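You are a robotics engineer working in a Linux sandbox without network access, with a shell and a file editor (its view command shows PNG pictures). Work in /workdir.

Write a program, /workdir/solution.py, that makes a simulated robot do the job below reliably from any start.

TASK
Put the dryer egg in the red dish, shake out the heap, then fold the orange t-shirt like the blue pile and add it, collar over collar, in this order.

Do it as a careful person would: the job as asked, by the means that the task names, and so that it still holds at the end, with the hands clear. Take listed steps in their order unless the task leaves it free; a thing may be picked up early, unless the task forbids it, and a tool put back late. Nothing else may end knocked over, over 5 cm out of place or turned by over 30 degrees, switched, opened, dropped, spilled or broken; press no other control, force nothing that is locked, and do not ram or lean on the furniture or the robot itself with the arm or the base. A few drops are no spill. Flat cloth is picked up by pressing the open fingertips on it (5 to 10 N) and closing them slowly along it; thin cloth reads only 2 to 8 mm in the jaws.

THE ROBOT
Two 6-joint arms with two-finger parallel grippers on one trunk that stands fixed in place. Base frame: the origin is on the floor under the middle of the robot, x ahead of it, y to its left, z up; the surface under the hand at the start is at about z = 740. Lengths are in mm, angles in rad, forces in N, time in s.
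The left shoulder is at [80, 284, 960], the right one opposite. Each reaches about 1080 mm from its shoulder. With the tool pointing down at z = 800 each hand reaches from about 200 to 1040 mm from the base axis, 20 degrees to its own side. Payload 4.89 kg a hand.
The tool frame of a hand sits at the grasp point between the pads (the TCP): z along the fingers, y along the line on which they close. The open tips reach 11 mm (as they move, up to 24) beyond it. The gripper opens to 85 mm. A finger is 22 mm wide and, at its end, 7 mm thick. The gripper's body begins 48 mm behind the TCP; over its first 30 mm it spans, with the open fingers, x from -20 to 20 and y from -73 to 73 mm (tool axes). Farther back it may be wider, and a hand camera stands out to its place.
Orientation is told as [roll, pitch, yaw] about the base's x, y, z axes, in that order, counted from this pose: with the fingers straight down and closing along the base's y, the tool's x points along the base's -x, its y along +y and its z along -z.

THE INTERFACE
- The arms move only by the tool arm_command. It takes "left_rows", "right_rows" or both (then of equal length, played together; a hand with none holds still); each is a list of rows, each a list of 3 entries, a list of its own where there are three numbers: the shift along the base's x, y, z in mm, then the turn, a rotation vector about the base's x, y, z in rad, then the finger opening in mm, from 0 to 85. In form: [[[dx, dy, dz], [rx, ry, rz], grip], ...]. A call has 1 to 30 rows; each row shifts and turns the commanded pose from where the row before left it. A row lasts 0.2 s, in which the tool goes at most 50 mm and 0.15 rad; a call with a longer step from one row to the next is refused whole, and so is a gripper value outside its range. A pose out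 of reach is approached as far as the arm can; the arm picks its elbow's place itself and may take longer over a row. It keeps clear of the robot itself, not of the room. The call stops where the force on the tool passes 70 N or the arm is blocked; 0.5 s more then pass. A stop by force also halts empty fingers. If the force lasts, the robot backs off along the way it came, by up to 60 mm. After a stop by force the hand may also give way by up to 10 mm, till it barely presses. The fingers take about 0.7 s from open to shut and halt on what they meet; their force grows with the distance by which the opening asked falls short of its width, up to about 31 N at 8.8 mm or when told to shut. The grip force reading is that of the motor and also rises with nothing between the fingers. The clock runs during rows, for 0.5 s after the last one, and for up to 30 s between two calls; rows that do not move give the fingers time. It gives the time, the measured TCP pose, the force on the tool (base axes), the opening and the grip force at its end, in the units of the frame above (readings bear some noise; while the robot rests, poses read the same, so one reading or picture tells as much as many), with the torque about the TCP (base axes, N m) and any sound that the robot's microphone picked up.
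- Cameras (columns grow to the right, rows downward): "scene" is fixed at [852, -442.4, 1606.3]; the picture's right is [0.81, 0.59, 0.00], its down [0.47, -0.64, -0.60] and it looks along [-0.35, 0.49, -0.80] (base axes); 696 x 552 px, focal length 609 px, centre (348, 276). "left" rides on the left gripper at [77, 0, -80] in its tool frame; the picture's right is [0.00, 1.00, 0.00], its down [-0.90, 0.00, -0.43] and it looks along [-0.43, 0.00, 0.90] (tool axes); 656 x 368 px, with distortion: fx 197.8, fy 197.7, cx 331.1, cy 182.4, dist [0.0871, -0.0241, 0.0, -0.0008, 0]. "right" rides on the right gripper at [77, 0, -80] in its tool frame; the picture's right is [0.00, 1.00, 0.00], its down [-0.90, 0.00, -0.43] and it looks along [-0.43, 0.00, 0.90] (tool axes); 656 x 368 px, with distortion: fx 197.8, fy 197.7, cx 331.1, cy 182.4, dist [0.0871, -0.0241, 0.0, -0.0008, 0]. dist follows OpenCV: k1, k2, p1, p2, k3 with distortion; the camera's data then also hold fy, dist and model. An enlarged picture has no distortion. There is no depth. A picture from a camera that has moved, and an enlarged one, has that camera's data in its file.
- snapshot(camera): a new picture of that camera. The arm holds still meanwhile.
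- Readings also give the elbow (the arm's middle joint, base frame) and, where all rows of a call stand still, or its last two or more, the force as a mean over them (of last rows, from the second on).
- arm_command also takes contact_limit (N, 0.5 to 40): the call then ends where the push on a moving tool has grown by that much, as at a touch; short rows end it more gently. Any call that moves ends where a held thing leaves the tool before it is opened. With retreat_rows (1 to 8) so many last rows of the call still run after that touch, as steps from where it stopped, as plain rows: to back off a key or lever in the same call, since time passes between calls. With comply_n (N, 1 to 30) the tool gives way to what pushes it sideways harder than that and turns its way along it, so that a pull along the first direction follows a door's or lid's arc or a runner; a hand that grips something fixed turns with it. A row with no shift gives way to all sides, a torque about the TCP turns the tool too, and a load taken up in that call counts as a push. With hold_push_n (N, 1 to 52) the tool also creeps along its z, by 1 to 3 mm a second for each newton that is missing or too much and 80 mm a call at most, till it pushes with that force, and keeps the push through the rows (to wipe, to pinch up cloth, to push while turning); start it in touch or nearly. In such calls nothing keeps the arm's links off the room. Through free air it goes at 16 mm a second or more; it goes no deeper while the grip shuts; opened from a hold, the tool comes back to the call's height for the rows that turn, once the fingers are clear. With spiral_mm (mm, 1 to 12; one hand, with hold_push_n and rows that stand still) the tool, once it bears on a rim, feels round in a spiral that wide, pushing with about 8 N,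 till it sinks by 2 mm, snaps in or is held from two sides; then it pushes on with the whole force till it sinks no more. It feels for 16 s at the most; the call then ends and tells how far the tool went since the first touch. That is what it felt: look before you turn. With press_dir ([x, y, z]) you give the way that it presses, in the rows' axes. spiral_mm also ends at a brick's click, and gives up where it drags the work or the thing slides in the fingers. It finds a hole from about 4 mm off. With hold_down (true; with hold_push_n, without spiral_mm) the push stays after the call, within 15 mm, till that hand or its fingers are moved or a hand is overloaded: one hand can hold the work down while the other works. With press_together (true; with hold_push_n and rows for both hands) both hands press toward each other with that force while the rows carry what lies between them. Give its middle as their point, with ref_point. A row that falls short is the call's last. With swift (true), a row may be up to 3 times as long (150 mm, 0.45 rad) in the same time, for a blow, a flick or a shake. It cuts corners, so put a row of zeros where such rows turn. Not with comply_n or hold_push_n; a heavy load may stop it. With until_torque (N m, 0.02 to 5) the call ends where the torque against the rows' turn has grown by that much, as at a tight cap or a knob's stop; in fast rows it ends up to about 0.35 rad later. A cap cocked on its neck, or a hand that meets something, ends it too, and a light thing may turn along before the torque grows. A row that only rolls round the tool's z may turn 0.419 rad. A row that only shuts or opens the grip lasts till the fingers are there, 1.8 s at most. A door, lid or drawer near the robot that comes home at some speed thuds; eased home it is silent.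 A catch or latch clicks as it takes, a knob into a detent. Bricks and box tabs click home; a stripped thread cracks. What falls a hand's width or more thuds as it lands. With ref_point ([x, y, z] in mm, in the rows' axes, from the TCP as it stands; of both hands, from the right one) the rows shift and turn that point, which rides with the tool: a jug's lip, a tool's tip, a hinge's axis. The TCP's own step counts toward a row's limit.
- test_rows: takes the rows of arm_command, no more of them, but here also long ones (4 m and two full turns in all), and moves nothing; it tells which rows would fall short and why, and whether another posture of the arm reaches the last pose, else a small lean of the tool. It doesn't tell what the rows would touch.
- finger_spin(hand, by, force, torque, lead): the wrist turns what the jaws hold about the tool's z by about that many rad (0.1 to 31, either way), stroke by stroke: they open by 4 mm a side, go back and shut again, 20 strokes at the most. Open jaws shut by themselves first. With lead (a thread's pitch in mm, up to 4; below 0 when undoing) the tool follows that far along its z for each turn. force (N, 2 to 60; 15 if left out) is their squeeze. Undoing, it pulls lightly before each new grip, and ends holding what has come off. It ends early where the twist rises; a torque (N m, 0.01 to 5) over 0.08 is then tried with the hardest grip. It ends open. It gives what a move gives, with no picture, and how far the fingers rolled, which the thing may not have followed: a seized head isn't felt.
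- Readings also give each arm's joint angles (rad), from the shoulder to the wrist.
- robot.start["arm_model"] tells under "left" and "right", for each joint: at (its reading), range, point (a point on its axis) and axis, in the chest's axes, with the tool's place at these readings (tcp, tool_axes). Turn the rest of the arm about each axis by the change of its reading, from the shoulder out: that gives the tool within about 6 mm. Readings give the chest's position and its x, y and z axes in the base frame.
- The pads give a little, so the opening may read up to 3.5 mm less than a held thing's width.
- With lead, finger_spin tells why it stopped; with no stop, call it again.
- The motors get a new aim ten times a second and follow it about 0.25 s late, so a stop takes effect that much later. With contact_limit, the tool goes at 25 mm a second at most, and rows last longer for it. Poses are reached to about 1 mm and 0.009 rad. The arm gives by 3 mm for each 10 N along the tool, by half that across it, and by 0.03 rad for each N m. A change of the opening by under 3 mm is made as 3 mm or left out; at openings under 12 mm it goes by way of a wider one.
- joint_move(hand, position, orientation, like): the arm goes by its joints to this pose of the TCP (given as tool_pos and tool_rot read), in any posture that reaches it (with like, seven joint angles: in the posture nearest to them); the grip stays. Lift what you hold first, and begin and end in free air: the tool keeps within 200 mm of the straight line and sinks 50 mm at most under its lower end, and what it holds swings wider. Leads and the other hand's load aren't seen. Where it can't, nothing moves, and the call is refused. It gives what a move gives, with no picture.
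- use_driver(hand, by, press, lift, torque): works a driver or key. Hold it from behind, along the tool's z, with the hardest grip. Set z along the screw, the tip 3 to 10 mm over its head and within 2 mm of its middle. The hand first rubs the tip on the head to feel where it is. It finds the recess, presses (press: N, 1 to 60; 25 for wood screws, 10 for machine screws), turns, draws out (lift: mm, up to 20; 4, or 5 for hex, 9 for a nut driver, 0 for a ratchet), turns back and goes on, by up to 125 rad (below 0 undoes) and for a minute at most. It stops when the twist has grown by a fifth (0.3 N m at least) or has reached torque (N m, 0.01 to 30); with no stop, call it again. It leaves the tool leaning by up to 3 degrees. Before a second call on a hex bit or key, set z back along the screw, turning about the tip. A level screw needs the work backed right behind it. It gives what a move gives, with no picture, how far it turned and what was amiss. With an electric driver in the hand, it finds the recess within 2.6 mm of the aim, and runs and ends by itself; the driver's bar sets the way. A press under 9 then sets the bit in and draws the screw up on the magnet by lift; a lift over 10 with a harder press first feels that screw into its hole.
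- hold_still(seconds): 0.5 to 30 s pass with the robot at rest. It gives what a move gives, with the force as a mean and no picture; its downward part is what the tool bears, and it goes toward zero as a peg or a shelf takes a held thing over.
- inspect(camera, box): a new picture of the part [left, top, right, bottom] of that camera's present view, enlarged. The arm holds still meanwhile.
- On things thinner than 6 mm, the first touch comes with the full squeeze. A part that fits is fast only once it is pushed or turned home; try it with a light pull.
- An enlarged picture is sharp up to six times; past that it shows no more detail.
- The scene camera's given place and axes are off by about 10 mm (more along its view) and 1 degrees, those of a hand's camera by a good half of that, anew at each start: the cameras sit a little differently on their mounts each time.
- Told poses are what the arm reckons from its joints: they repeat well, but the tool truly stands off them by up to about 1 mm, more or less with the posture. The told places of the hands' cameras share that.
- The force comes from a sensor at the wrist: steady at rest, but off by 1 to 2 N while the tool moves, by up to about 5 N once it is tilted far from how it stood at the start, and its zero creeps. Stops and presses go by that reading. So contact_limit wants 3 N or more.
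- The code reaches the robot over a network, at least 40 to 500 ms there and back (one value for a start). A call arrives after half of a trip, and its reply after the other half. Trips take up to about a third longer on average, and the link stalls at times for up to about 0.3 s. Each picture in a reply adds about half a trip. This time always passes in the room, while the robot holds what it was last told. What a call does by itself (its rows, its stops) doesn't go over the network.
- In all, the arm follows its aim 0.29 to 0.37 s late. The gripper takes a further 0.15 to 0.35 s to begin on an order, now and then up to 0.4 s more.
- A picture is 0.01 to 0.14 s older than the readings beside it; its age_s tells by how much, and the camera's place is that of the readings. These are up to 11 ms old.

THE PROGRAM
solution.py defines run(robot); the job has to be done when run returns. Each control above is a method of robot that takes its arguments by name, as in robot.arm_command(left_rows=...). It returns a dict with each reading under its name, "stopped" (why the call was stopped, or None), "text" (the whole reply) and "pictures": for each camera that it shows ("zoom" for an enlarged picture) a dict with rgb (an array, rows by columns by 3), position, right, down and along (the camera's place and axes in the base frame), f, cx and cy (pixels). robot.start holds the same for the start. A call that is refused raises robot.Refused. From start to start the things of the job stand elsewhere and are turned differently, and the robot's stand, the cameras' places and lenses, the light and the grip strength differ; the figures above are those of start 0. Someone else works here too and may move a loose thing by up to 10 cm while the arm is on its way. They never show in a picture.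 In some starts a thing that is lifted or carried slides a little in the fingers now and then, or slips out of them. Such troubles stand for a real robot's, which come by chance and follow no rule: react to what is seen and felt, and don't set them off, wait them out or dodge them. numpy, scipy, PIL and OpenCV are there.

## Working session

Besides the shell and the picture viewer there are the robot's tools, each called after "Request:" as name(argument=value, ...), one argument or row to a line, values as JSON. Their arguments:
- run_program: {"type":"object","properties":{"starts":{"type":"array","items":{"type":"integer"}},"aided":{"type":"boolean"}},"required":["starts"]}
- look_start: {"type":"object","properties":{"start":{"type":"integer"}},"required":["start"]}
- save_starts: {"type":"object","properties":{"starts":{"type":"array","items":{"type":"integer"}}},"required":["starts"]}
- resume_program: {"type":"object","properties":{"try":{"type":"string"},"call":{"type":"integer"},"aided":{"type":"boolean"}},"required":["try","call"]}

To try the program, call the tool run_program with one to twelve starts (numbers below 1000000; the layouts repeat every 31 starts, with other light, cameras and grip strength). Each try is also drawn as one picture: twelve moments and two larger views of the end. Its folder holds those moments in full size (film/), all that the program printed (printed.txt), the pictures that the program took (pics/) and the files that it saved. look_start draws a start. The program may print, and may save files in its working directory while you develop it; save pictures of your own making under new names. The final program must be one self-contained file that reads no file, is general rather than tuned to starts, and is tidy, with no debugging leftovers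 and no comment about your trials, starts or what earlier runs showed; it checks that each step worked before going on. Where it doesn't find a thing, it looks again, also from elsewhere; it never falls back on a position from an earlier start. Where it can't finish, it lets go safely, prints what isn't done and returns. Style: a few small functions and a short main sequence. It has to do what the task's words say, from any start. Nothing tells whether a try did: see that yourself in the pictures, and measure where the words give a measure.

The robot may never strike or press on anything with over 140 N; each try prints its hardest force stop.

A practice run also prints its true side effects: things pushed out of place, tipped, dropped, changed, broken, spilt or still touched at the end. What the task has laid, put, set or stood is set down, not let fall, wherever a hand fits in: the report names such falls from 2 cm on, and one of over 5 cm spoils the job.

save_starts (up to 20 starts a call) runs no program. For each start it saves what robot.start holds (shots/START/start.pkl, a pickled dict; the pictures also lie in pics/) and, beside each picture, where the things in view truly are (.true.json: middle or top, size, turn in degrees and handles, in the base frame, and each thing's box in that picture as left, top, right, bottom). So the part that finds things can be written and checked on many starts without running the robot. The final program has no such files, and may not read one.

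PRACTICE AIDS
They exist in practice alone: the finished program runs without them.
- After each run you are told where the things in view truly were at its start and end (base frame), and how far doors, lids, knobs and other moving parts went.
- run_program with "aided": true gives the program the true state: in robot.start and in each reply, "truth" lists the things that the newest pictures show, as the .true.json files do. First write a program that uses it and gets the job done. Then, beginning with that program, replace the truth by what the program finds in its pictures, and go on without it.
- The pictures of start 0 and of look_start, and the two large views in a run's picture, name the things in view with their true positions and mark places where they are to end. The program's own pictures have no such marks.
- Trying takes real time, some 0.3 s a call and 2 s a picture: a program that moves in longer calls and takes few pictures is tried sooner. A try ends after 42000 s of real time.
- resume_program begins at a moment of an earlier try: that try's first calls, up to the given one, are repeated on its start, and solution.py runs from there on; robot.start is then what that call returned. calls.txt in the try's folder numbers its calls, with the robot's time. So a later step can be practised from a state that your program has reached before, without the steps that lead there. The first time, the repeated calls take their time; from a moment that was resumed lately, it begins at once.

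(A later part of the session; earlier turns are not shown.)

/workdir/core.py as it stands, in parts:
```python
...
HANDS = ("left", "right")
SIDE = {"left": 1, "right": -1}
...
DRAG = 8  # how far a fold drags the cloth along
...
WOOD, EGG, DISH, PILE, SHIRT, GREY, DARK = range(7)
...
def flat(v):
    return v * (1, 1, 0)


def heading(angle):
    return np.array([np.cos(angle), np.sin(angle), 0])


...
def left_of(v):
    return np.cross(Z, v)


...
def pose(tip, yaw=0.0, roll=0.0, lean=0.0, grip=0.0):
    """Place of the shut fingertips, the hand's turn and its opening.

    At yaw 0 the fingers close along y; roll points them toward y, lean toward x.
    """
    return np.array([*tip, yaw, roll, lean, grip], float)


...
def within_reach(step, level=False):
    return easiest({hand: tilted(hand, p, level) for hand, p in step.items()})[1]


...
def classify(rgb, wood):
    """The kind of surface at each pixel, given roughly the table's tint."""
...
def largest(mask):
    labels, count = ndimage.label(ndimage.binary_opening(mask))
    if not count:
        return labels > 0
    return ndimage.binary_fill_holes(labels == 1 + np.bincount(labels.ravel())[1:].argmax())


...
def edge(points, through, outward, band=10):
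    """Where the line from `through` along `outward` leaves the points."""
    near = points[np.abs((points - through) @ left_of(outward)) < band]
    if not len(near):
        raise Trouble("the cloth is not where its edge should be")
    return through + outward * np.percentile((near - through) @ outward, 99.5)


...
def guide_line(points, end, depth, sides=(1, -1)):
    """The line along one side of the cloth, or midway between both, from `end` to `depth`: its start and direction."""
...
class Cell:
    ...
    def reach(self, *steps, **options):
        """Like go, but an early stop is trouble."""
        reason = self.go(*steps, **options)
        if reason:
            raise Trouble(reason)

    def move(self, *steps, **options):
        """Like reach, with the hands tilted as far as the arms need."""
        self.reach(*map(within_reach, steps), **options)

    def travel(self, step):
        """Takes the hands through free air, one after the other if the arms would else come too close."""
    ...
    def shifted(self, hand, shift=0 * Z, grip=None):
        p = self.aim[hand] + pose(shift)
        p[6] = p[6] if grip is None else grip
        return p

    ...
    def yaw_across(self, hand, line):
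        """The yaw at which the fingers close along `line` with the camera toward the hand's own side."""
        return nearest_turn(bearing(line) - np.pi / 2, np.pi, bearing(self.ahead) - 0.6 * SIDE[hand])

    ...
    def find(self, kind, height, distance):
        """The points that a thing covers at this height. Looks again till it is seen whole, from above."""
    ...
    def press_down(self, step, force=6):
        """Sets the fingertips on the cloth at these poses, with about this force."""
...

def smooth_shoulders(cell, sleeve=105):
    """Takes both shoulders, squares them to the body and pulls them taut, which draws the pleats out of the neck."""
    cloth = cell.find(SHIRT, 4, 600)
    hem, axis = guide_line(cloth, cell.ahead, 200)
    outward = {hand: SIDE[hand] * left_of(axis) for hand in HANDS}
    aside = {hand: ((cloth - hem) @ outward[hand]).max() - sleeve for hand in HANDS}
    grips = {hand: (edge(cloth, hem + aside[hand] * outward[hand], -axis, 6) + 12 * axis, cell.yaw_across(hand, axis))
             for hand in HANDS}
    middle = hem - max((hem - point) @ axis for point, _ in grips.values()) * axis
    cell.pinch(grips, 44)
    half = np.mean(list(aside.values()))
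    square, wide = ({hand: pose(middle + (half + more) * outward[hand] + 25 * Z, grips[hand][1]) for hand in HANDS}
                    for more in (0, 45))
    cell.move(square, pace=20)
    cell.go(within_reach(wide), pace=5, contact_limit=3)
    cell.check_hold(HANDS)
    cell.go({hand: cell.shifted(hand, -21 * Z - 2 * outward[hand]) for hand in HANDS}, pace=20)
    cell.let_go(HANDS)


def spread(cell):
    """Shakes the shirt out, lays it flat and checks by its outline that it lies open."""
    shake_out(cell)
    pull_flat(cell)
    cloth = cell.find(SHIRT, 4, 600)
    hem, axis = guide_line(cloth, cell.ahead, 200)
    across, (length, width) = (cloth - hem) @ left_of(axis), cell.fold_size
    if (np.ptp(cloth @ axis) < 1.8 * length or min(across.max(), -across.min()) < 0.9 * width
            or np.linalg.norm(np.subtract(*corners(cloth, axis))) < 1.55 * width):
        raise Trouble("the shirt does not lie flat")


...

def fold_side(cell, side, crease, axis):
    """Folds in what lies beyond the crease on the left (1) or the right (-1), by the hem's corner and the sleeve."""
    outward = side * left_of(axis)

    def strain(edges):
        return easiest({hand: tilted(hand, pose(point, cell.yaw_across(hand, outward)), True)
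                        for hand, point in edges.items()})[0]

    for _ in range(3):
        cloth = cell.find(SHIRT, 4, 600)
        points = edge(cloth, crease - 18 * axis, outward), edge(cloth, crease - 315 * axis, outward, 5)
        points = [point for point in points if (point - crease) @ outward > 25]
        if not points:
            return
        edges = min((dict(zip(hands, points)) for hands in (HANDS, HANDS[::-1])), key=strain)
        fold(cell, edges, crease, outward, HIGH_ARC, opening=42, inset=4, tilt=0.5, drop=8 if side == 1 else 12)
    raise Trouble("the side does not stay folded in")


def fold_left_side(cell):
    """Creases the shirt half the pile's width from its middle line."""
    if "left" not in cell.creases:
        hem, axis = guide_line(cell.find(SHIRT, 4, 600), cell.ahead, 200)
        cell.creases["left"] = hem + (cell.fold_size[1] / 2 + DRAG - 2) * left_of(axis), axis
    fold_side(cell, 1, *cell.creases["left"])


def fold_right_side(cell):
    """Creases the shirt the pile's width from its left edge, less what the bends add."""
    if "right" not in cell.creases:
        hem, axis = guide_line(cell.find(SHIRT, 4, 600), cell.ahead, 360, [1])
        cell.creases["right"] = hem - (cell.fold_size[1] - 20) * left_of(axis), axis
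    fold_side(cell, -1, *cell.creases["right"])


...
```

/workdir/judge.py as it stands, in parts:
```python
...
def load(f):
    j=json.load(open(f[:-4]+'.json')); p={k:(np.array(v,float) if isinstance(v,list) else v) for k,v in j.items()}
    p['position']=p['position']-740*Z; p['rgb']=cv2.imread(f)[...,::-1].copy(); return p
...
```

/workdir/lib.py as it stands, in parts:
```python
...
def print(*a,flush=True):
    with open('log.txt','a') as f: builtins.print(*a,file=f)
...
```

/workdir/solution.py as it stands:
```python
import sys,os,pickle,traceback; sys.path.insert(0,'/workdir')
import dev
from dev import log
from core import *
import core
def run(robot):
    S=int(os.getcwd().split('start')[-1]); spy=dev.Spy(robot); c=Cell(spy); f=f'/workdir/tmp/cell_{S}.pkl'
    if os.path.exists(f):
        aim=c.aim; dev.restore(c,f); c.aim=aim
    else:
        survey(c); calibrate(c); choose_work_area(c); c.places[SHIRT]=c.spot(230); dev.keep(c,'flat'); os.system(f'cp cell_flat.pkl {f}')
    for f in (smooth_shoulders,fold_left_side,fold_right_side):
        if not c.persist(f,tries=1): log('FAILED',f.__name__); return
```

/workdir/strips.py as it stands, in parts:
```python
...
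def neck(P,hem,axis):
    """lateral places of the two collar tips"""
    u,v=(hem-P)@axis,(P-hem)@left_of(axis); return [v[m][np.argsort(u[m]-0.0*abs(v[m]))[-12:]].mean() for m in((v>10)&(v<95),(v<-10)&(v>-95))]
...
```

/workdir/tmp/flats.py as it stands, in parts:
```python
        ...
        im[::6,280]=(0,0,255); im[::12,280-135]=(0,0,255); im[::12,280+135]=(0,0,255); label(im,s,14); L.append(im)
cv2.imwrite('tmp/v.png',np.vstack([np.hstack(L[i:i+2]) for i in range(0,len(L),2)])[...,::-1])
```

Request:
resume_program(
  try="042_start451",
  call=71,
  aided=false,
)

```text
start 451: the program ran to its end; ended at 247 s after 65 calls; force stops 0; side effects: none; picture: runs/043_start451/film.png
truly, at the start (base frame, mm): dryer egg middle [576.0, -85.0, 761.0], turned 155.0 degrees; egg dish top [595.0, -329.0, 745.0], turned -85.0 degrees; orange t-shirt middle [705.0, 394.0, 771.0], its own corners (two of the hem, then the upper outer ends) [[675.0, 378.0, 748.0], [701.0, 375.0, 741.0], [774.0, 316.0, 741.0], [665.0, 489.0, 742.0]], the middle of its top edge [746.0, 416.0, 742.0], 21% lying open; red dish middle [595.0, -329.0, 755.0], turned -85.0 degrees
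truly, at the end (base frame, mm): dryer egg middle [599.0, -329.0, 766.0], turned 134.0 degrees; egg dish top [595.0, -329.0, 745.0], turned -85.0 degrees; orange t-shirt middle [711.0, 12.0, 748.0], its own corners (two of the hem, then the upper outer ends) [[930.0, 37.0, 751.0], [923.0, -7.0, 755.0], [606.0, 72.0, 763.0], [628.0, -14.0, 753.0]], the middle of its top edge [516.0, 12.0, 742.0], 50% lying open
```

```bash
cd /workdir && grep -n "smooth" runs/043_start451/log.txt | cut -c1-260; cat > tmp/tops.py <<'E'
"""python tmp/tops.py RUN... : plan views kept by dev.py, from smooth_shoulders on"""
import sys,glob,pickle,cv2,numpy as np
rows=[]
for r in sys.argv[1:]:
    L=[]
    for f in sorted(glob.glob(f'runs/{r}/top_*_4.pkl')):
        if not any(k in f for k in('smooth','fold_left','fold_right','fold_side')): continue
        p,step,rgb=pickle.load(open(f,'rb')); im=cv2.resize(rgb[90:470,90:470].copy(),(380,380)); cv2.putText(im,r[-3:]+' '+f.split('top_')[1][:-6],(3,14),0,.45,(0,0,0),1); L.append(im)
    L=[L[i] for i in (0,1,3,5,len(L)-1) if i<len(L)]
    while len(L)<5: L.append(L[0]*0)
    rows.append(np.hstack(L))
cv2.imwrite('tmp/v.png',np.vstack(rows)[...,::-1])
E
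ls runs/043_start451/*.pkl; python tmp/tops.py 043_start451
```

```text
13:25 [174.3|39] travel<photograph<find<smooth_shoulders L[ 330  580 1064] r[0.0, -0.0, -0.8] w85.0 F[ 0.1 -0.2 -0.1] R[ 670  -31 1250] r[0.0, -0.1, 0.57] w85.0 F[0.3 0.  0.5] 
14:27 [178.8|44] travel<pinch<smooth_shoulders L[589 149 894] r[-0.0, -0.0, -1.57] w44.5 F[-0.2 -0.1  0.3] R[ 597 -116  894] r[-0.0, 0.0, 1.57] w44.5 F[0.1 0.6 0.3] 
15:28 [181.1|46] press_down<pinch<smooth_shoulders L[589 149 787] r[-0.0, -0.0, -1.57] w44.5 F[-0.3  0.2  0.3] R[ 597 -116  787] r[-0.0, 0.0, 1.57] w44.5 F[ 0.2 -0.2 -0.2] 
16:29 [182.3|52] press_down<pinch<smooth_shoulders L[589 148 764] r[0.0, -0.0, -1.56] w44.5 F[-0.4  0.7  4.4] R[ 597 -116  764] r[-0.01, 0.0, 1.57] w44.5 F[-0.4 -0.8  5.8] 
17:30 [184.3|76] pinch<smooth_shoulders L[590 148 766] r[0.0, -0.0, -1.56] w3.1 F[ 0.8 -0.6  8.7] R[ 598 -116  767] r[-0.0, -0.0, 1.57] w3.5 F[ 1.5 -0.9  8.6] 
18:31 [185.4|93] smooth_shoulders L[588 134 789] r[0.0, -0.0, -1.56] w3.1 F[-0.4  0.1 -0.2] R[ 591 -130  788] r[0.0, -0.0, 1.57] w3.5 F[ 0.6  0.6 -0.3] 
19:32 [187.4|121] smooth_shoulders L[588 155 789] r[0.0, -0.0, -1.56] w3.1 F[ 0.1 -2.4  0. ] R[ 590 -153  789] r[0.0, -0.0, 1.57] w3.5 F[ 0.3  2.2 -0.2] stopped in row 7 (left hand): the force on the tool changed by as much as was asked; the commanded pose now
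20:33 [188.6|136] smooth_shoulders L[589 153 768] r[0.0, -0.0, -1.56] w3.1 F[-0.3 -1.7  0.9] R[ 591 -151  768] r[0.0, -0.0, 1.57] w3.5 F[0.  1.8 1.1] 
21:34 [190.2|153] let_go<smooth_shoulders L[589 153 768] r[0.0, -0.0, -1.56] w45.2 F[-0.1 -0.2  0.8] R[ 591 -151  768] r[-0.0, -0.0, 1.57] w45.2 F[ 0.1 -0.4 -0.2] 
22:35 [191.3|162] let_go<smooth_shoulders L[588 154 838] r[0.0, -0.0, -1.56] w45.2 F[-0.2 -0.2 -0.2] R[ 590 -151  837] r[-0.0, -0.0, 1.57] w45.2 F[ 0.   0.  -0.5] 
runs/043_start451/cell_flat.pkl
runs/043_start451/top_01_survey_0.pkl
runs/043_start451/top_02_survey_0.pkl
runs/043_start451/top_03_survey_0.pkl
runs/043_start451/top_04_survey_0.pkl
runs/043_start451/top_05_choose_work_area_2.pkl
runs/043_start451/top_06_choose_work_area_3.pkl
runs/043_start451/top_07_smooth_shoulders_4.pkl
runs/043_start451/top_08_fold_left_side_4.pkl
runs/043_start451/top_09_fold_side_4.pkl
runs/043_start451/top_10_fold_side_4.pkl
runs/043_start451/top_11_fold_right_side_4.pkl
runs/043_start451/top_12_fold_side_4.pkl
runs/043_start451/top_13_fold_side_4.pkl
```

View /workdir/tmp/v.png

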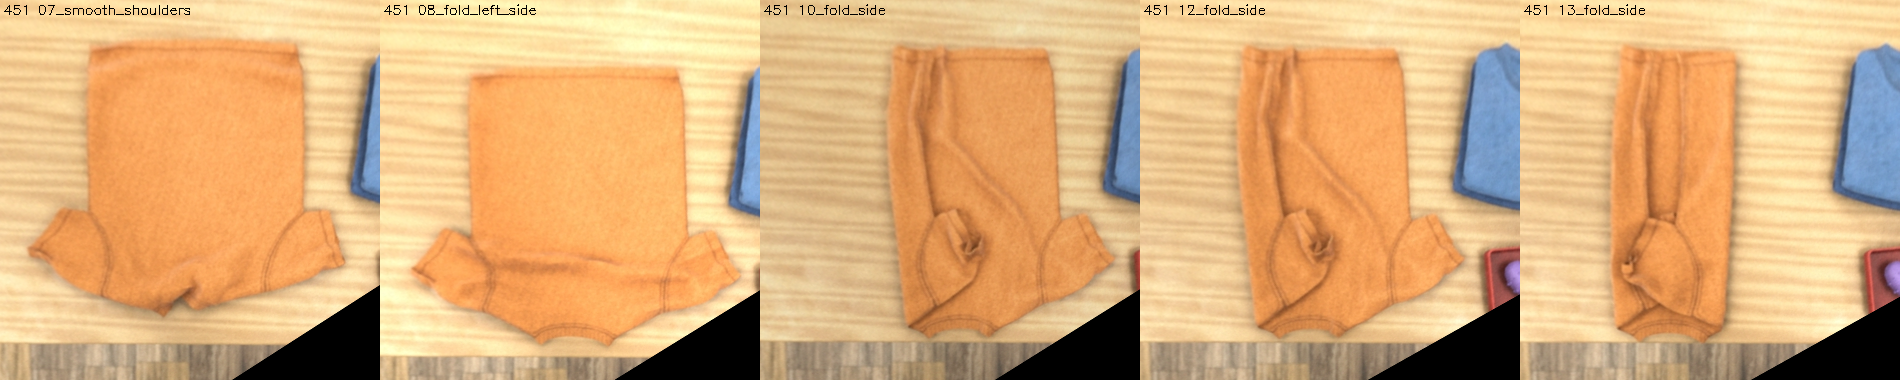

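```bash
cd /workdir && python - <<'E'
import re
s=open('core.py').read()
a=s.index('def smooth_shoulders'); b=s.index('def spread(cell)')
new='''def smooth_shoulders(cell, sleeve=100):
    """Strokes both shoulders outward till they lie square to the body, which draws the pleats out of the neck."""
    cloth = cell.find(SHIRT, 4, 600)
    hem, axis = guide_line(cloth, cell.ahead, 200)
    outward = {hand: SIDE[hand] * left_of(axis) for hand in HANDS}
    aside = {hand: ((cloth - hem) @ outward[hand]).max() - sleeve for hand in HANDS}
    points = {hand: edge(cloth, hem + aside[hand] * outward[hand], -axis, 6) + 14 * axis for hand in HANDS}
    middle = hem - max((hem - point) @ axis for point in points.values()) * axis
    low = within_reach({hand: pose(points[hand], cell.yaw_across(hand, axis)) for hand in HANDS}, level=True)
    cell.travel(within_reach({hand: p + pose(130 * Z) for hand, p in low.items()}))
    cell.press_down(low)
    cell.reach({hand: cell.shifted(hand, flat(middle + (max(aside.values()) + 6) * outward[hand] - points[hand]))
                for hand in HANDS}, pace=6)
    cell.move({hand: cell.shifted(hand, 60 * Z) for hand in HANDS})


'''
open('core.py','w').write(s[:a]+new+s[b:])
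E
```

```text
(no output)
```

Request:
resume_program(
  try="042_start451",
  call=71,
  aided=false,
)

```text
start 451: the program ran to its end; ended at 209 s after 35 calls; force stops 0; side effects: none; picture: runs/044_start451/film.png
truly, at the start (base frame, mm): dryer egg middle [576.0, -85.0, 761.0], turned 155.0 degrees; egg dish top [595.0, -329.0, 745.0], turned -85.0 degrees; orange t-shirt middle [705.0, 394.0, 771.0], its own corners (two of the hem, then the upper outer ends) [[675.0, 378.0, 748.0], [701.0, 375.0, 741.0], [774.0, 316.0, 741.0], [665.0, 489.0, 742.0]], the middle of its top edge [746.0, 416.0, 742.0], 21% lying open; red dish middle [595.0, -329.0, 755.0], turned -85.0 degrees
truly, at the end (base frame, mm): dryer egg middle [599.0, -329.0, 766.0], turned 134.0 degrees; egg dish top [595.0, -329.0, 745.0], turned -85.0 degrees; orange t-shirt middle [732.0, 18.0, 748.0], its own corners (two of the hem, then the upper outer ends) [[950.0, 47.0, 766.0], [946.0, 10.0, 753.0], [640.0, 77.0, 774.0], [642.0, 5.0, 757.0]], the middle of its top edge [534.0, 11.0, 742.0], 47% lying open
```

```bash
cd /workdir && grep -n "smooth" runs/044_start451/log.txt | cut -c1-260; python tmp/tops.py 043_start451 044_start451
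```

```text
1:1 [142.9|3] travel<photograph<find<smooth_shoulders L[ 330  580 1063] r[0.0, -0.0, -0.8] w44.9 F[0.8 0.  0.2] R[ 669  -30 1249] r[0.0, -0.1, 0.57] w85.0 F[ 0.6 -0.7  0.2] 
2:3 [146.4|7] travel<smooth_shoulders L[592 152 893] r[-0.0, 0.0, -1.56] w0.0 F[ 0.  -0.1 -0.1] R[ 601 -121  893] r[-0.0, -0.0, 1.58] w0.0 F[0.5 0.2 0.1] 
3:4 [147.8|9] press_down<smooth_shoulders L[591 153 788] r[0.0, 0.0, -1.56] w0.0 F[ 0.6 -0.2  0.5] R[ 601 -121  788] r[0.0, -0.0, 1.58] w0.0 F[ 0.1 -0.6  0. ] 
4:5 [149.0|16] press_down<smooth_shoulders L[592 153 766] r[0.0, 0.0, -1.56] w0.0 F[-1.6  0.   8. ] R[ 601 -120  767] r[-0.0, -0.0, 1.58] w0.0 F[-0.8 -1.1  8.3] 
5:6 [151.2|38] smooth_shoulders L[592 158 766] r[0.0, -0.0, -1.56] w0.0 F[ 0.3 -2.9  6.7] R[ 596 -156  767] r[-0.0, -0.01, 1.58] w0.0 F[-0.1  2.9  9.4] 
6:7 [152.3|47] smooth_shoulders L[592 160 823] r[0.0, 0.0, -1.56] w0.0 F[-0.2  0.4 -0.5] R[ 595 -158  823] r[-0.0, -0.0, 1.58] w0.0 F[-0.2 -0.2 -0.2] 
```

View /workdir/tmp/v.png

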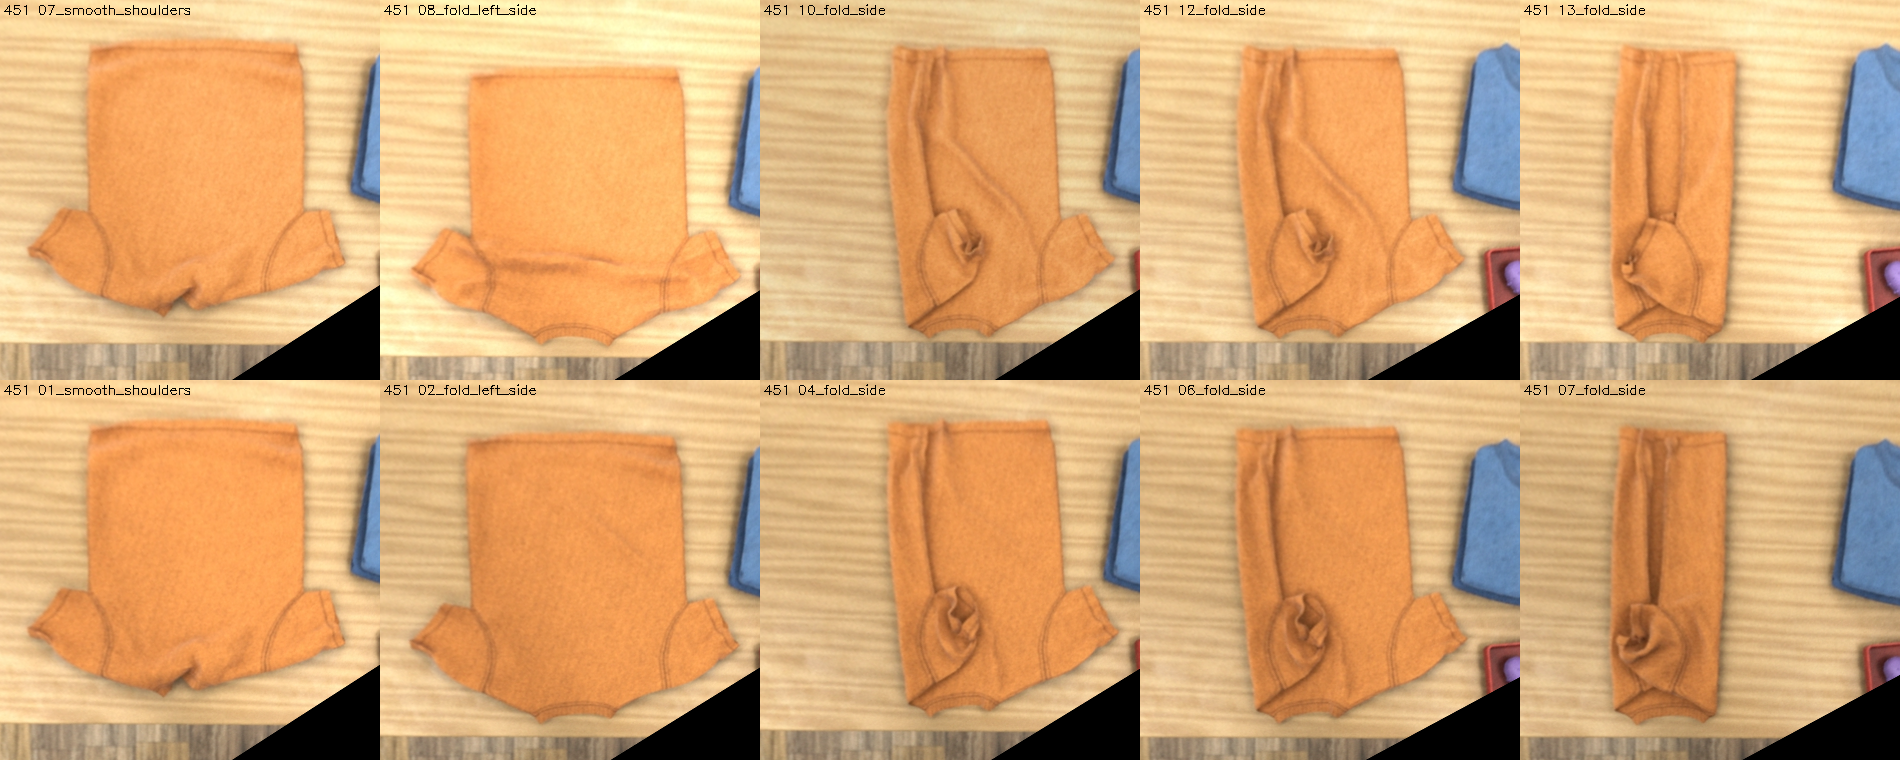

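```bash
cd /workdir && cat > tmp/tops2.py <<'E'
"""python tmp/tops2.py RUN... : upper part, enlarged"""
import sys,glob,pickle,cv2,numpy as np
rows=[]
for r in sys.argv[1:]:
    F=[f for f in sorted(glob.glob(f'runs/{r}/top_*_4.pkl')) if any(k in f for k in('fold_left','fold_right','fold_side'))]
    L=[]
    for f,(a,b) in zip((F[1],F[2],F[-1]),((100,460),(170,450),(190,370))):
        p,step,rgb=pickle.load(open(f,'rb')); im=cv2.resize(rgb[260:460,a:b].copy(),None,fx=2,fy=2,interpolation=cv2.INTER_CUBIC); cv2.putText(im,r+' '+f.split('top_')[1][:-6],(3,14),0,.45,(0,0,0),1); L.append(im)
    rows.append(np.hstack(L))
cv2.imwrite('tmp/v.png',np.vstack(rows)[...,::-1])
E
python tmp/tops2.py 043_start451 044_start451; grep -n "fold" runs/044_start451/log.txt | cut -c1-220
```

```text
7:8 [155.7|51] travel<photograph<find<fold_left_side L[ 330  580 1064] r[0.0, 0.0, -0.8] w0.0 F[ 0.5 -0.6  0. ] R[ 687  -32 1249] r[-0.0, -0.1, 0.55] w85.0 F[-0.7 -0.5  0.5] 
8:10 [157.2|53] travel<photograph<find<fold_side<fold_left_side L[ 330  580 1063] r[0.0, 0.0, -0.8] w0.0 F[ 0.4 -0.6  0. ] R[ 678  -40 1250] r[-0.0, -0.1, 0.56] w85.0 F[ 0.7  0.1 -0.7] 
9:12 [163.7|59] travel<pinch<fold<fold_side<fold_left_side L[920 159 894] r[-0.03, -0.09, 0.05] w42.1 F[ 0.3 -0.4 -0.1] R[621 210 894] r[0.0, -0.07, 0.04] w42.5 F[-0.6  0.  -0.2] 
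10:13 [165.1|60] press_down<pinch<fold<fold_side<fold_left_side L[923 159 786] r[0.0, 0.0, 0.05] w42.1 F[-0.2  0.1  0.5] R[621 210 787] r[-0.0, -0.06, 0.04] w42.5 F[-0.2 -0.1 -0.1] 
11:14 [166.2|67] press_down<pinch<fold<fold_side<fold_left_side L[923 159 764] r[0.0, -0.0, 0.05] w42.1 F[-0.5  0.5  4.5] R[621 210 765] r[-0.0, -0.07, 0.04] w42.5 F[ 0.1 -0.1  3.6] 
12:15 [168.4|94] pinch<fold<fold_side<fold_left_side L[923 157 766] r[-0.0, -0.0, 0.04] w2.3 F[ 1.  -1.5  8. ] R[622 210 767] r[-0.0, -0.07, 0.04] w2.3 F[-0.7 -1.1  7.3] 
13:16 [171.5|131] fold<fold_side<fold_left_side L[923 108 806] r[0.06, -0.09, 0.04] w2.3 F[-0.3 -0.2  0.5] R[628  92 862] r[0.1, 0.0, 0.04] w2.3 F[0.1 0.2 0.1] 
14:17 [173.5|156] fold<fold_side<fold_left_side L[918  65 772] r[0.33, -0.35, -0.07] w2.3 F[-1.  -0.5  1.5] R[633 -20 769] r[0.5, -0.0, 0.04] w2.3 F[-0.1  0.1  0.9] 
15:18 [175.9|179] let_go<fold<fold_side<fold_left_side L[918  45 773] r[0.33, -0.35, -0.07] w39.8 F[-0.6  0.1  3.1] R[634 -40 769] r[0.5, -0.01, 0.04] w40.6 F[0.  0.2 1.6] 
16:19 [177.1|188] let_go<fold<fold_side<fold_left_side L[910  38 839] r[0.33, -0.34, -0.07] w40.2 F[-1.4 -0.8  0.4] R[634 -51 836] r[0.5, -0.01, 0.04] w39.8 F[-0.6  0.5 -0.4] 
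17:20 [181.6|196] travel<photograph<find<fold_side<fold_left_side L[ 330  582 1062] r[0.0, -0.0, -0.8] w40.2 F[0.6 0.  0.2] R[ 678  -40 1249] r[-0.0, -0.1, 0.55] w85.0 F[0.4 0.1 0.8] 
18:22 [183.1|198] travel<photograph<find<fold_right_side L[ 330  581 1062] r[0.0, 0.0, -0.8] w40.2 F[ 0.7 -0.2  0.1] R[ 685  -84 1249] r[0.0, -0.1, 0.49] w85.0 F[ 0.   0.2 -0.1] 
19:24 [184.6|199] travel<photograph<find<fold_side<fold_right_side L[ 330  581 1062] r[0.0, 0.0, -0.8] w40.2 F[ 0.3 -0.2  0.2] R[ 686  -84 1249] r[0.0, -0.1, 0.49] w85.0 F[ 0.1  0.  -0.1] 
20:26 [191.7|205] travel<pinch<fold<fold_side<fold_right_side L[ 643 -230  890] r[-0.77, -0.87, 0.71] w42.9 F[-0.6 -1.9  1.3] R[ 946 -144  896] r[0.0, -0.33, 0.07] w42.5 F[0.8 0.4 0.7] 
21:27 [194.6|207] press_down<pinch<fold<fold_side<fold_right_side L[ 650 -236  788] r[-0.0, -0.65, 0.07] w42.9 F[-1.1 -1.2  0.8] R[ 947 -145  790] r[0.0, -0.33, 0.07] w42.5 F[-0.5 -0.2 -0.1] 
22:28 [195.8|213] press_down<pinch<fold<fold_side<fold_right_side L[ 649 -236  766] r[-0.0, -0.65, 0.07] w43.3 F[-1.3 -0.9  5.9] R[ 947 -145  767] r[0.0, -0.33, 0.07] w42.5 F[0.  0.2 3.8] 
23:29 [197.5|231] pinch<fold<fold_side<fold_right_side L[ 649 -236  767] r[0.0, -0.65, 0.07] w3.1 F[-1.2  0.6  8.9] R[ 947 -144  769] r[0.0, -0.33, 0.07] w2.7 F[0.5 1.8 7.5] 
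24:30 [200.3|273] fold<fold_side<fold_right_side L[652 -87 886] r[-0.1, 0.0, 0.07] w3.1 F[ 0.4 -0.3  0.1] R[942 -68 830] r[-0.01, -0.29, 0.08] w2.7 F[-0.3 -0.6  0.2] 
25:31 [202.5|304] fold<fold_side<fold_right_side L[642  54 772] r[-0.5, 0.0, 0.07] w3.1 F[ 0.7 -1.1  2.3] R[933   0 777] r[-0.36, -0.44, 0.23] w2.7 F[0.  0.4 1.3] 
26:32 [204.1|326] let_go<fold<fold_side<fold_right_side L[641  75 772] r[-0.5, 0.0, 0.07] w41.0 F[ 0.5 -1.2  2.4] R[932  20 777] r[-0.35, -0.44, 0.23] w39.8 F[ 1.  -0.3  0.4] 
27:33 [205.2|342] let_go<fold<fold_side<fold_right_side L[640  87 838] r[-0.5, 0.0, 0.07] w40.6 F[ 0.7 -0.4 -0.2] R[918  25 843] r[-0.33, -0.54, 0.25] w39.8 F[-0.6  0.4  0.7] 
28:34 [208.9|346] travel<photograph<find<fold_side<fold_right_side L[ 330  580 1062] r[0.0, -0.0, -0.8] w40.6 F[ 0.  -0.3  0. ] R[ 686  -85 1250] r[0.0, -0.11, 0.49] w85.0 F[ 0.6 -0.1 -0.6] 
```

View /workdir/tmp/v.png

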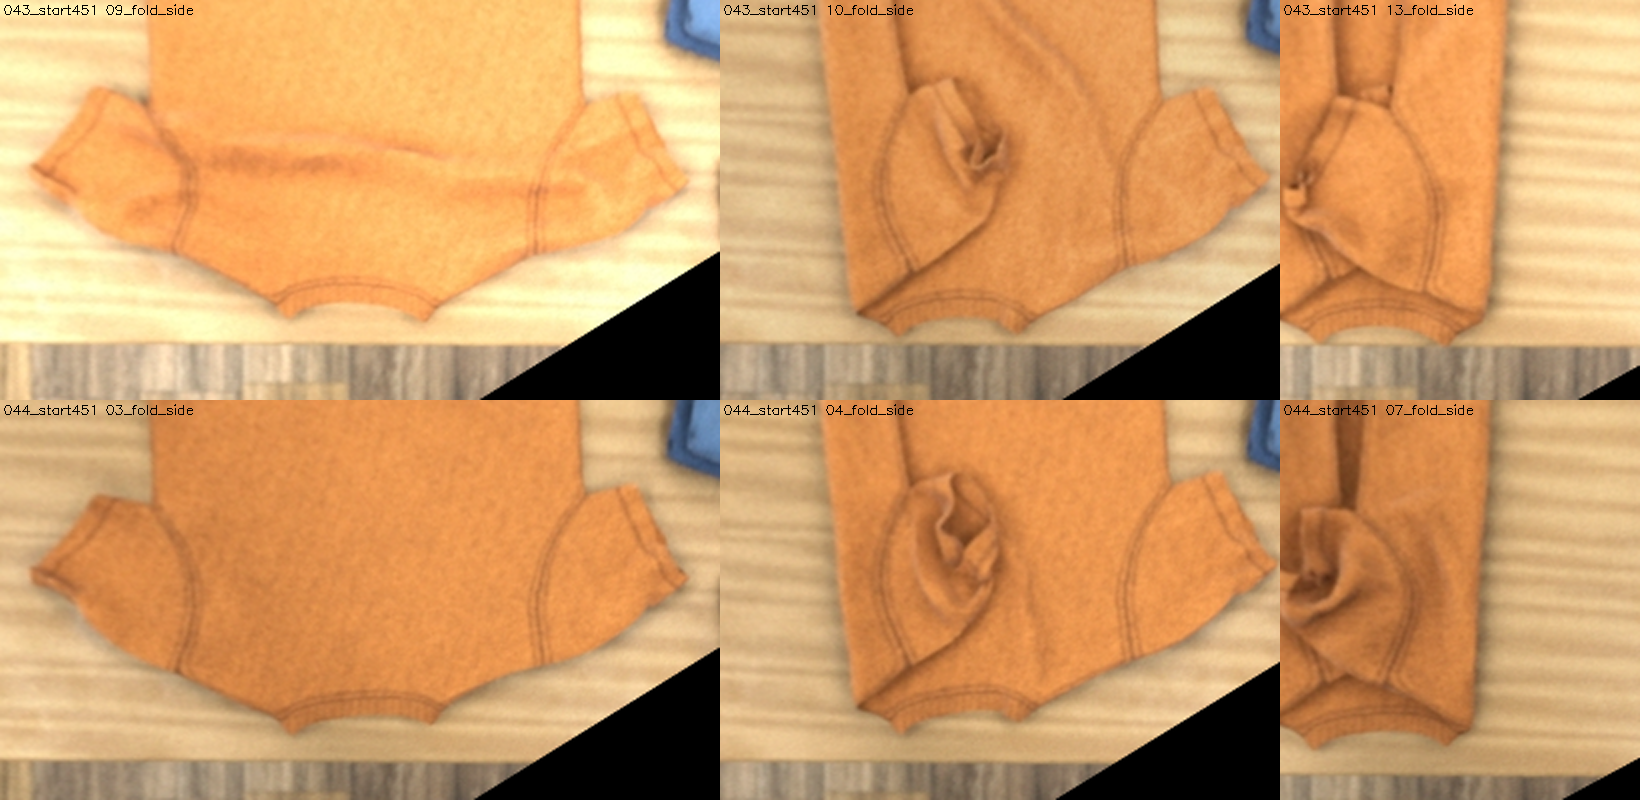

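```bash
cd /workdir && python - <<'E'
s=open('core.py').read()
old='''        points = edge(cloth, crease - 18 * axis, outward), edge(cloth, crease - 315 * axis, outward, 5)
        points = [point for point in points if (point - crease) @ outward > 25]
'''
new='''        top = cloth[(crease - cloth) @ axis > 200]
        cuff = flat(top[np.argsort(top @ outward)[-8:]].mean(0))
        points = edge(cloth, crease - 18 * axis, outward), edge(cloth, cuff + 12 * axis, outward, 5)
        points = [point for point in points if (point - crease) @ outward > 25]
'''
assert old in s
open('core.py','w').write(s.replace(old,new))
E
sed -i 's/((100,460),(170,450),(190,370))/((100,460),(170,450),(170,370))/' tmp/tops2.py
```

```text
(no output)
```

Request:
resume_program(
  try="042_start451",
  call=71,
  aided=false,
)

```text
start 451: the program ran to its end; ended at 210 s after 35 calls; force stops 0; side effects: none; picture: runs/045_start451/film.png
truly, at the start (base frame, mm): dryer egg middle [576.0, -85.0, 761.0], turned 155.0 degrees; egg dish top [595.0, -329.0, 745.0], turned -85.0 degrees; orange t-shirt middle [705.0, 394.0, 771.0], its own corners (two of the hem, then the upper outer ends) [[675.0, 378.0, 748.0], [701.0, 375.0, 741.0], [774.0, 316.0, 741.0], [665.0, 489.0, 742.0]], the middle of its top edge [746.0, 416.0, 742.0], 21% lying open; red dish middle [595.0, -329.0, 755.0], turned -85.0 degrees
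truly, at the end (base frame, mm): dryer egg middle [599.0, -329.0, 766.0], turned 134.0 degrees; egg dish top [595.0, -329.0, 745.0], turned -85.0 degrees; orange t-shirt middle [729.0, 5.0, 747.0], its own corners (two of the hem, then the upper outer ends) [[954.0, 32.0, 760.0], [935.0, -4.0, 755.0], [618.0, 55.0, 765.0], [650.0, -43.0, 752.0]], the middle of its top edge [532.0, 17.0, 742.0], 49% lying open
```

```bash
cd /workdir && python tmp/tops2.py 044_start451 045_start451; grep -n "pinch<fold" runs/045_start451/log.txt | cut -c1-220; grep -n "\] fold<" runs/045_start451/log.txt | cut -c1-220
```

```text
9:12 [165.9|94] travel<pinch<fold<fold_side<fold_left_side L[914 160 896] r[-0.07, -0.38, 0.06] w42.5 F[-0.6 -0.7  0.1] R[643 231 895] r[0.08, -0.52, -0.01] w42.5 F[-0.3  0.2  0.7] 
10:13 [167.2|95] press_down<pinch<fold<fold_side<fold_left_side L[920 158 789] r[0.0, -0.2, 0.03] w42.5 F[-0.5 -0.1  0.4] R[644 233 789] r[0.0, -0.46, 0.03] w42.5 F[0.1 0.1 0.3] 
11:14 [168.4|103] press_down<pinch<fold<fold_side<fold_left_side L[919 158 766] r[-0.0, -0.2, 0.03] w42.9 F[-0.4 -0.1  3.8] R[644 233 767] r[-0.0, -0.46, 0.03] w42.9 F[ 0.2 -0.6  5.7] 
12:15 [170.2|132] pinch<fold<fold_side<fold_left_side L[920 157 767] r[-0.01, -0.19, 0.04] w2.7 F[-1.  -1.3  7.2] R[645 233 769] r[0.0, -0.46, 0.03] w2.3 F[ 0.4 -2.2  8.9] 
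20:26 [192.1|286] travel<pinch<fold<fold_side<fold_right_side L[ 633 -223  891] r[-0.77, -0.85, 0.72] w42.9 F[-1.2 -1.8  1.2] R[ 944 -146  896] r[0.0, -0.33, 0.09] w42.1 F[-0.3  0.2 -0.2] 
21:27 [194.1|288] press_down<pinch<fold<fold_side<fold_right_side L[ 640 -228  788] r[0.0, -0.65, 0.09] w42.9 F[-1.1 -0.8  0.7] R[ 944 -146  789] r[0.0, -0.33, 0.09] w42.1 F[0.  0.2 0.4] 
22:28 [195.3|298] press_down<pinch<fold<fold_side<fold_right_side L[ 639 -228  766] r[0.0, -0.65, 0.08] w42.9 F[-0.7 -1.5  4.9] R[ 945 -146  767] r[0.0, -0.33, 0.09] w42.1 F[ 0.  -0.5  4.9] 
23:29 [197.0|323] pinch<fold<fold_side<fold_right_side L[ 640 -228  767] r[-0.0, -0.66, 0.09] w2.7 F[-1.  -0.1  8.3] R[ 945 -146  769] r[0.0, -0.33, 0.08] w2.3 F[0.1 1.5 7.1] 
13:16 [172.8|175] fold<fold_side<fold_left_side L[921 108 807] r[0.03, -0.18, 0.03] w2.7 F[0.1 0.1 0.1] R[660  96 878] r[0.1, 0.0, 0.03] w2.0 F[ 0.5  0.2 -0.2] 
14:17 [174.9|212] fold<fold_side<fold_left_side L[918  64 773] r[0.33, -0.35, -0.08] w2.7 F[-1.  -0.8  2. ] R[664 -36 769] r[0.5, -0.0, 0.03] w2.0 F[-0.3  0.2  1.2] 
24:30 [200.8|364] fold<fold_side<fold_right_side L[642 -96 874] r[-0.1, 0.0, 0.09] w2.7 F[ 0.3 -0.4  0.1] R[939 -72 828] r[-0.02, -0.29, 0.09] w2.3 F[ 0.3 -0.3  0.4] 
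25:31 [202.9|391] fold<fold_side<fold_right_side L[631  30 772] r[-0.5, 0.0, 0.09] w2.7 F[ 0.7 -1.   1.4] R[929  -5 776] r[-0.36, -0.45, 0.24] w2.3 F[0.2 0.6 0.9] 
```

View /workdir/tmp/v.png

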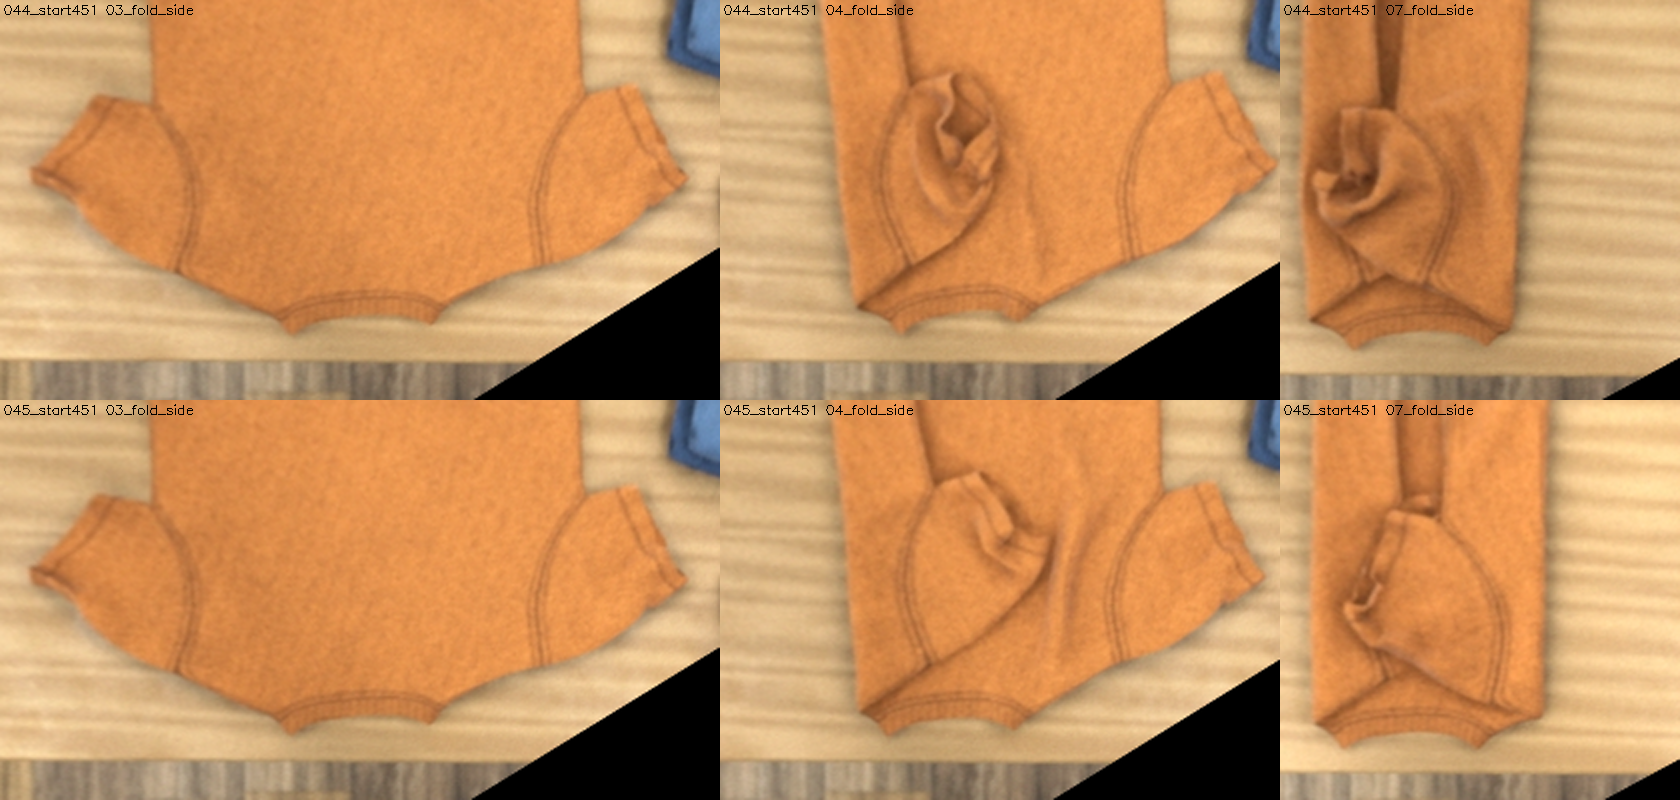

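```bash
cd /workdir && python - <<'E'
s=open('core.py').read()
s=s.replace("drop=8 if side == 1 else 12)","drop=12 if side == 1 else 16)")
s=s.replace("cell.fold_size[1] / 2 + DRAG - 2)","cell.fold_size[1] / 2 + DRAG + 2)")
open('core.py','w').write(s)
E
cat > tmp/neck.py <<'E'
"""python tmp/neck.py RUN... : strip measures from the last kept plan view"""
import sys,glob,pickle; sys.path.insert(0,'/workdir')
from core import *
def pts(f):
    p,step,rgb=pickle.load(open(f,'rb')); n=len(rgb); G=p-step*np.arange(n)[:,None,None]*X-step*np.arange(n)[None,:,None]*Y
    return flat(G[largest(ndimage.binary_closing(classify(rgb,np.array([.19,.31]))==SHIRT,iterations=2))])
def neck(P,hem,axis):
    u,v=(hem-P)@axis,(P-hem)@left_of(axis); return [v[m][np.argsort(u[m])[-12:]].mean() for m in((v>10)&(v<95),(v<-10)&(v>-95))]
for r in sorted([r for p in sys.argv[1:] for r in glob.glob('runs/'+p)]):
    ah=heading(np.pi/4) if int(r.split('start')[1])%31==1 else X
    S=pts(sorted(glob.glob(r+'/top_*fold_side_4.pkl'))[-1]); F=pts(sorted(glob.glob(r+'/top_*fold_left_side_4.pkl'))[0])
    hem,axis=guide_line(F,ah,200); t=neck(F,hem,axis); v=(F-hem)@left_of(axis)
    h2,a2=guide_line(S,ah,0.8*np.ptp(S@ah)); n=np.percentile((h2-S)@a2,99.9); t2=neck(S,h2,a2)
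    w=[np.linalg.norm(edge(S,h2-d*a2,left_of(a2),8)-edge(S,h2-d*a2,-left_of(a2),8)) for d in(20,120,220,300,n-80,n-45)]
    print(r[5:],f'flat L{np.ptp(F@axis):.0f} l{v.max():.0f} r{-v.min():.0f} neck {np.mean(t):+.0f}(w{t[0]-t[1]:.0f}) | strip L{n:.0f} neck {np.mean(t2):+.0f}(w{t2[0]-t2[1]:.0f}) widths',np.round(w).astype(int))
E
```

```text
(no output)
```

Request:
resume_program(
  try="042_start451",
  call=71,
  aided=false,
)

```text
start 451: the program ran to its end; ended at 208 s after 36 calls; force stops 0; side effects: none; picture: runs/046_start451/film.png
truly, at the start (base frame, mm): dryer egg middle [576.0, -85.0, 761.0], turned 155.0 degrees; egg dish top [595.0, -329.0, 745.0], turned -85.0 degrees; orange t-shirt middle [705.0, 394.0, 771.0], its own corners (two of the hem, then the upper outer ends) [[675.0, 378.0, 748.0], [701.0, 375.0, 741.0], [774.0, 316.0, 741.0], [665.0, 489.0, 742.0]], the middle of its top edge [746.0, 416.0, 742.0], 21% lying open; red dish middle [595.0, -329.0, 755.0], turned -85.0 degrees
truly, at the end (base frame, mm): dryer egg middle [599.0, -329.0, 766.0], turned 134.0 degrees; egg dish top [595.0, -329.0, 745.0], turned -85.0 degrees; orange t-shirt middle [730.0, 19.0, 748.0], its own corners (two of the hem, then the upper outer ends) [[953.0, 68.0, 757.0], [936.0, 46.0, 755.0], [604.0, 74.0, 765.0], [656.0, -22.0, 754.0]], the middle of its top edge [536.0, 9.0, 742.0], 48% lying open
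```

```bash
cd /workdir && python tmp/tops2.py 045_start451 046_start451; python tmp/neck.py '04[3-6]_*'; grep -n "let_go<fold<" runs/046_start451/log.txt | cut -c1-220
```

```text
043_start451 flat L422 l253 r239 neck +10(w99) | strip L434 neck -5(w94) widths [173 180 181 177 171 167]
044_start451 flat L435 l254 r236 neck +13(w102) | strip L434 neck -9(w97) widths [161 167 168 164 161 156]
045_start451 flat L437 l253 r237 neck +11(w102) | strip L434 neck +11(w99) widths [164 174 174 174 172 171]
046_start451 flat L436 l255 r236 neck +13(w101) | strip L436 neck +6(w99) widths [154 160 165 166 165 160]
15:18 [176.6|184] let_go<fold<fold_side<fold_left_side L[920  51 776] r[0.35, -0.26, -0.05] w40.2 F[-0.8 -0.7  0.4] R[666 -50 773] r[0.5, -0.0, 0.04] w40.6 F[0.2 0.5 1.3] 
16:19 [177.8|194] let_go<fold<fold_side<fold_left_side L[912  44 844] r[0.31, -0.35, -0.07] w40.2 F[-0.8 -0.6  0.5] R[666 -62 839] r[0.5, -0.0, 0.04] w40.6 F[-0.2  0.   0.1] 
27:33 [203.4|324] let_go<fold<fold_side<fold_right_side L[614  68 777] r[-0.57, -0.06, 0.19] w39.8 F[ 0.6 -1.5  2.2] R[921  56 781] r[-0.36, -0.54, 0.34] w40.6 F[ 0.  -0.2  0.6] 
28:34 [204.6|335] let_go<fold<fold_side<fold_right_side L[610  81 842] r[-0.57, -0.06, 0.19] w39.8 F[ 0.4 -0.8 -0.3] R[907  60 845] r[-0.36, -0.54, 0.34] w40.6 F[ 0.4 -0.2  1.2] 
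```

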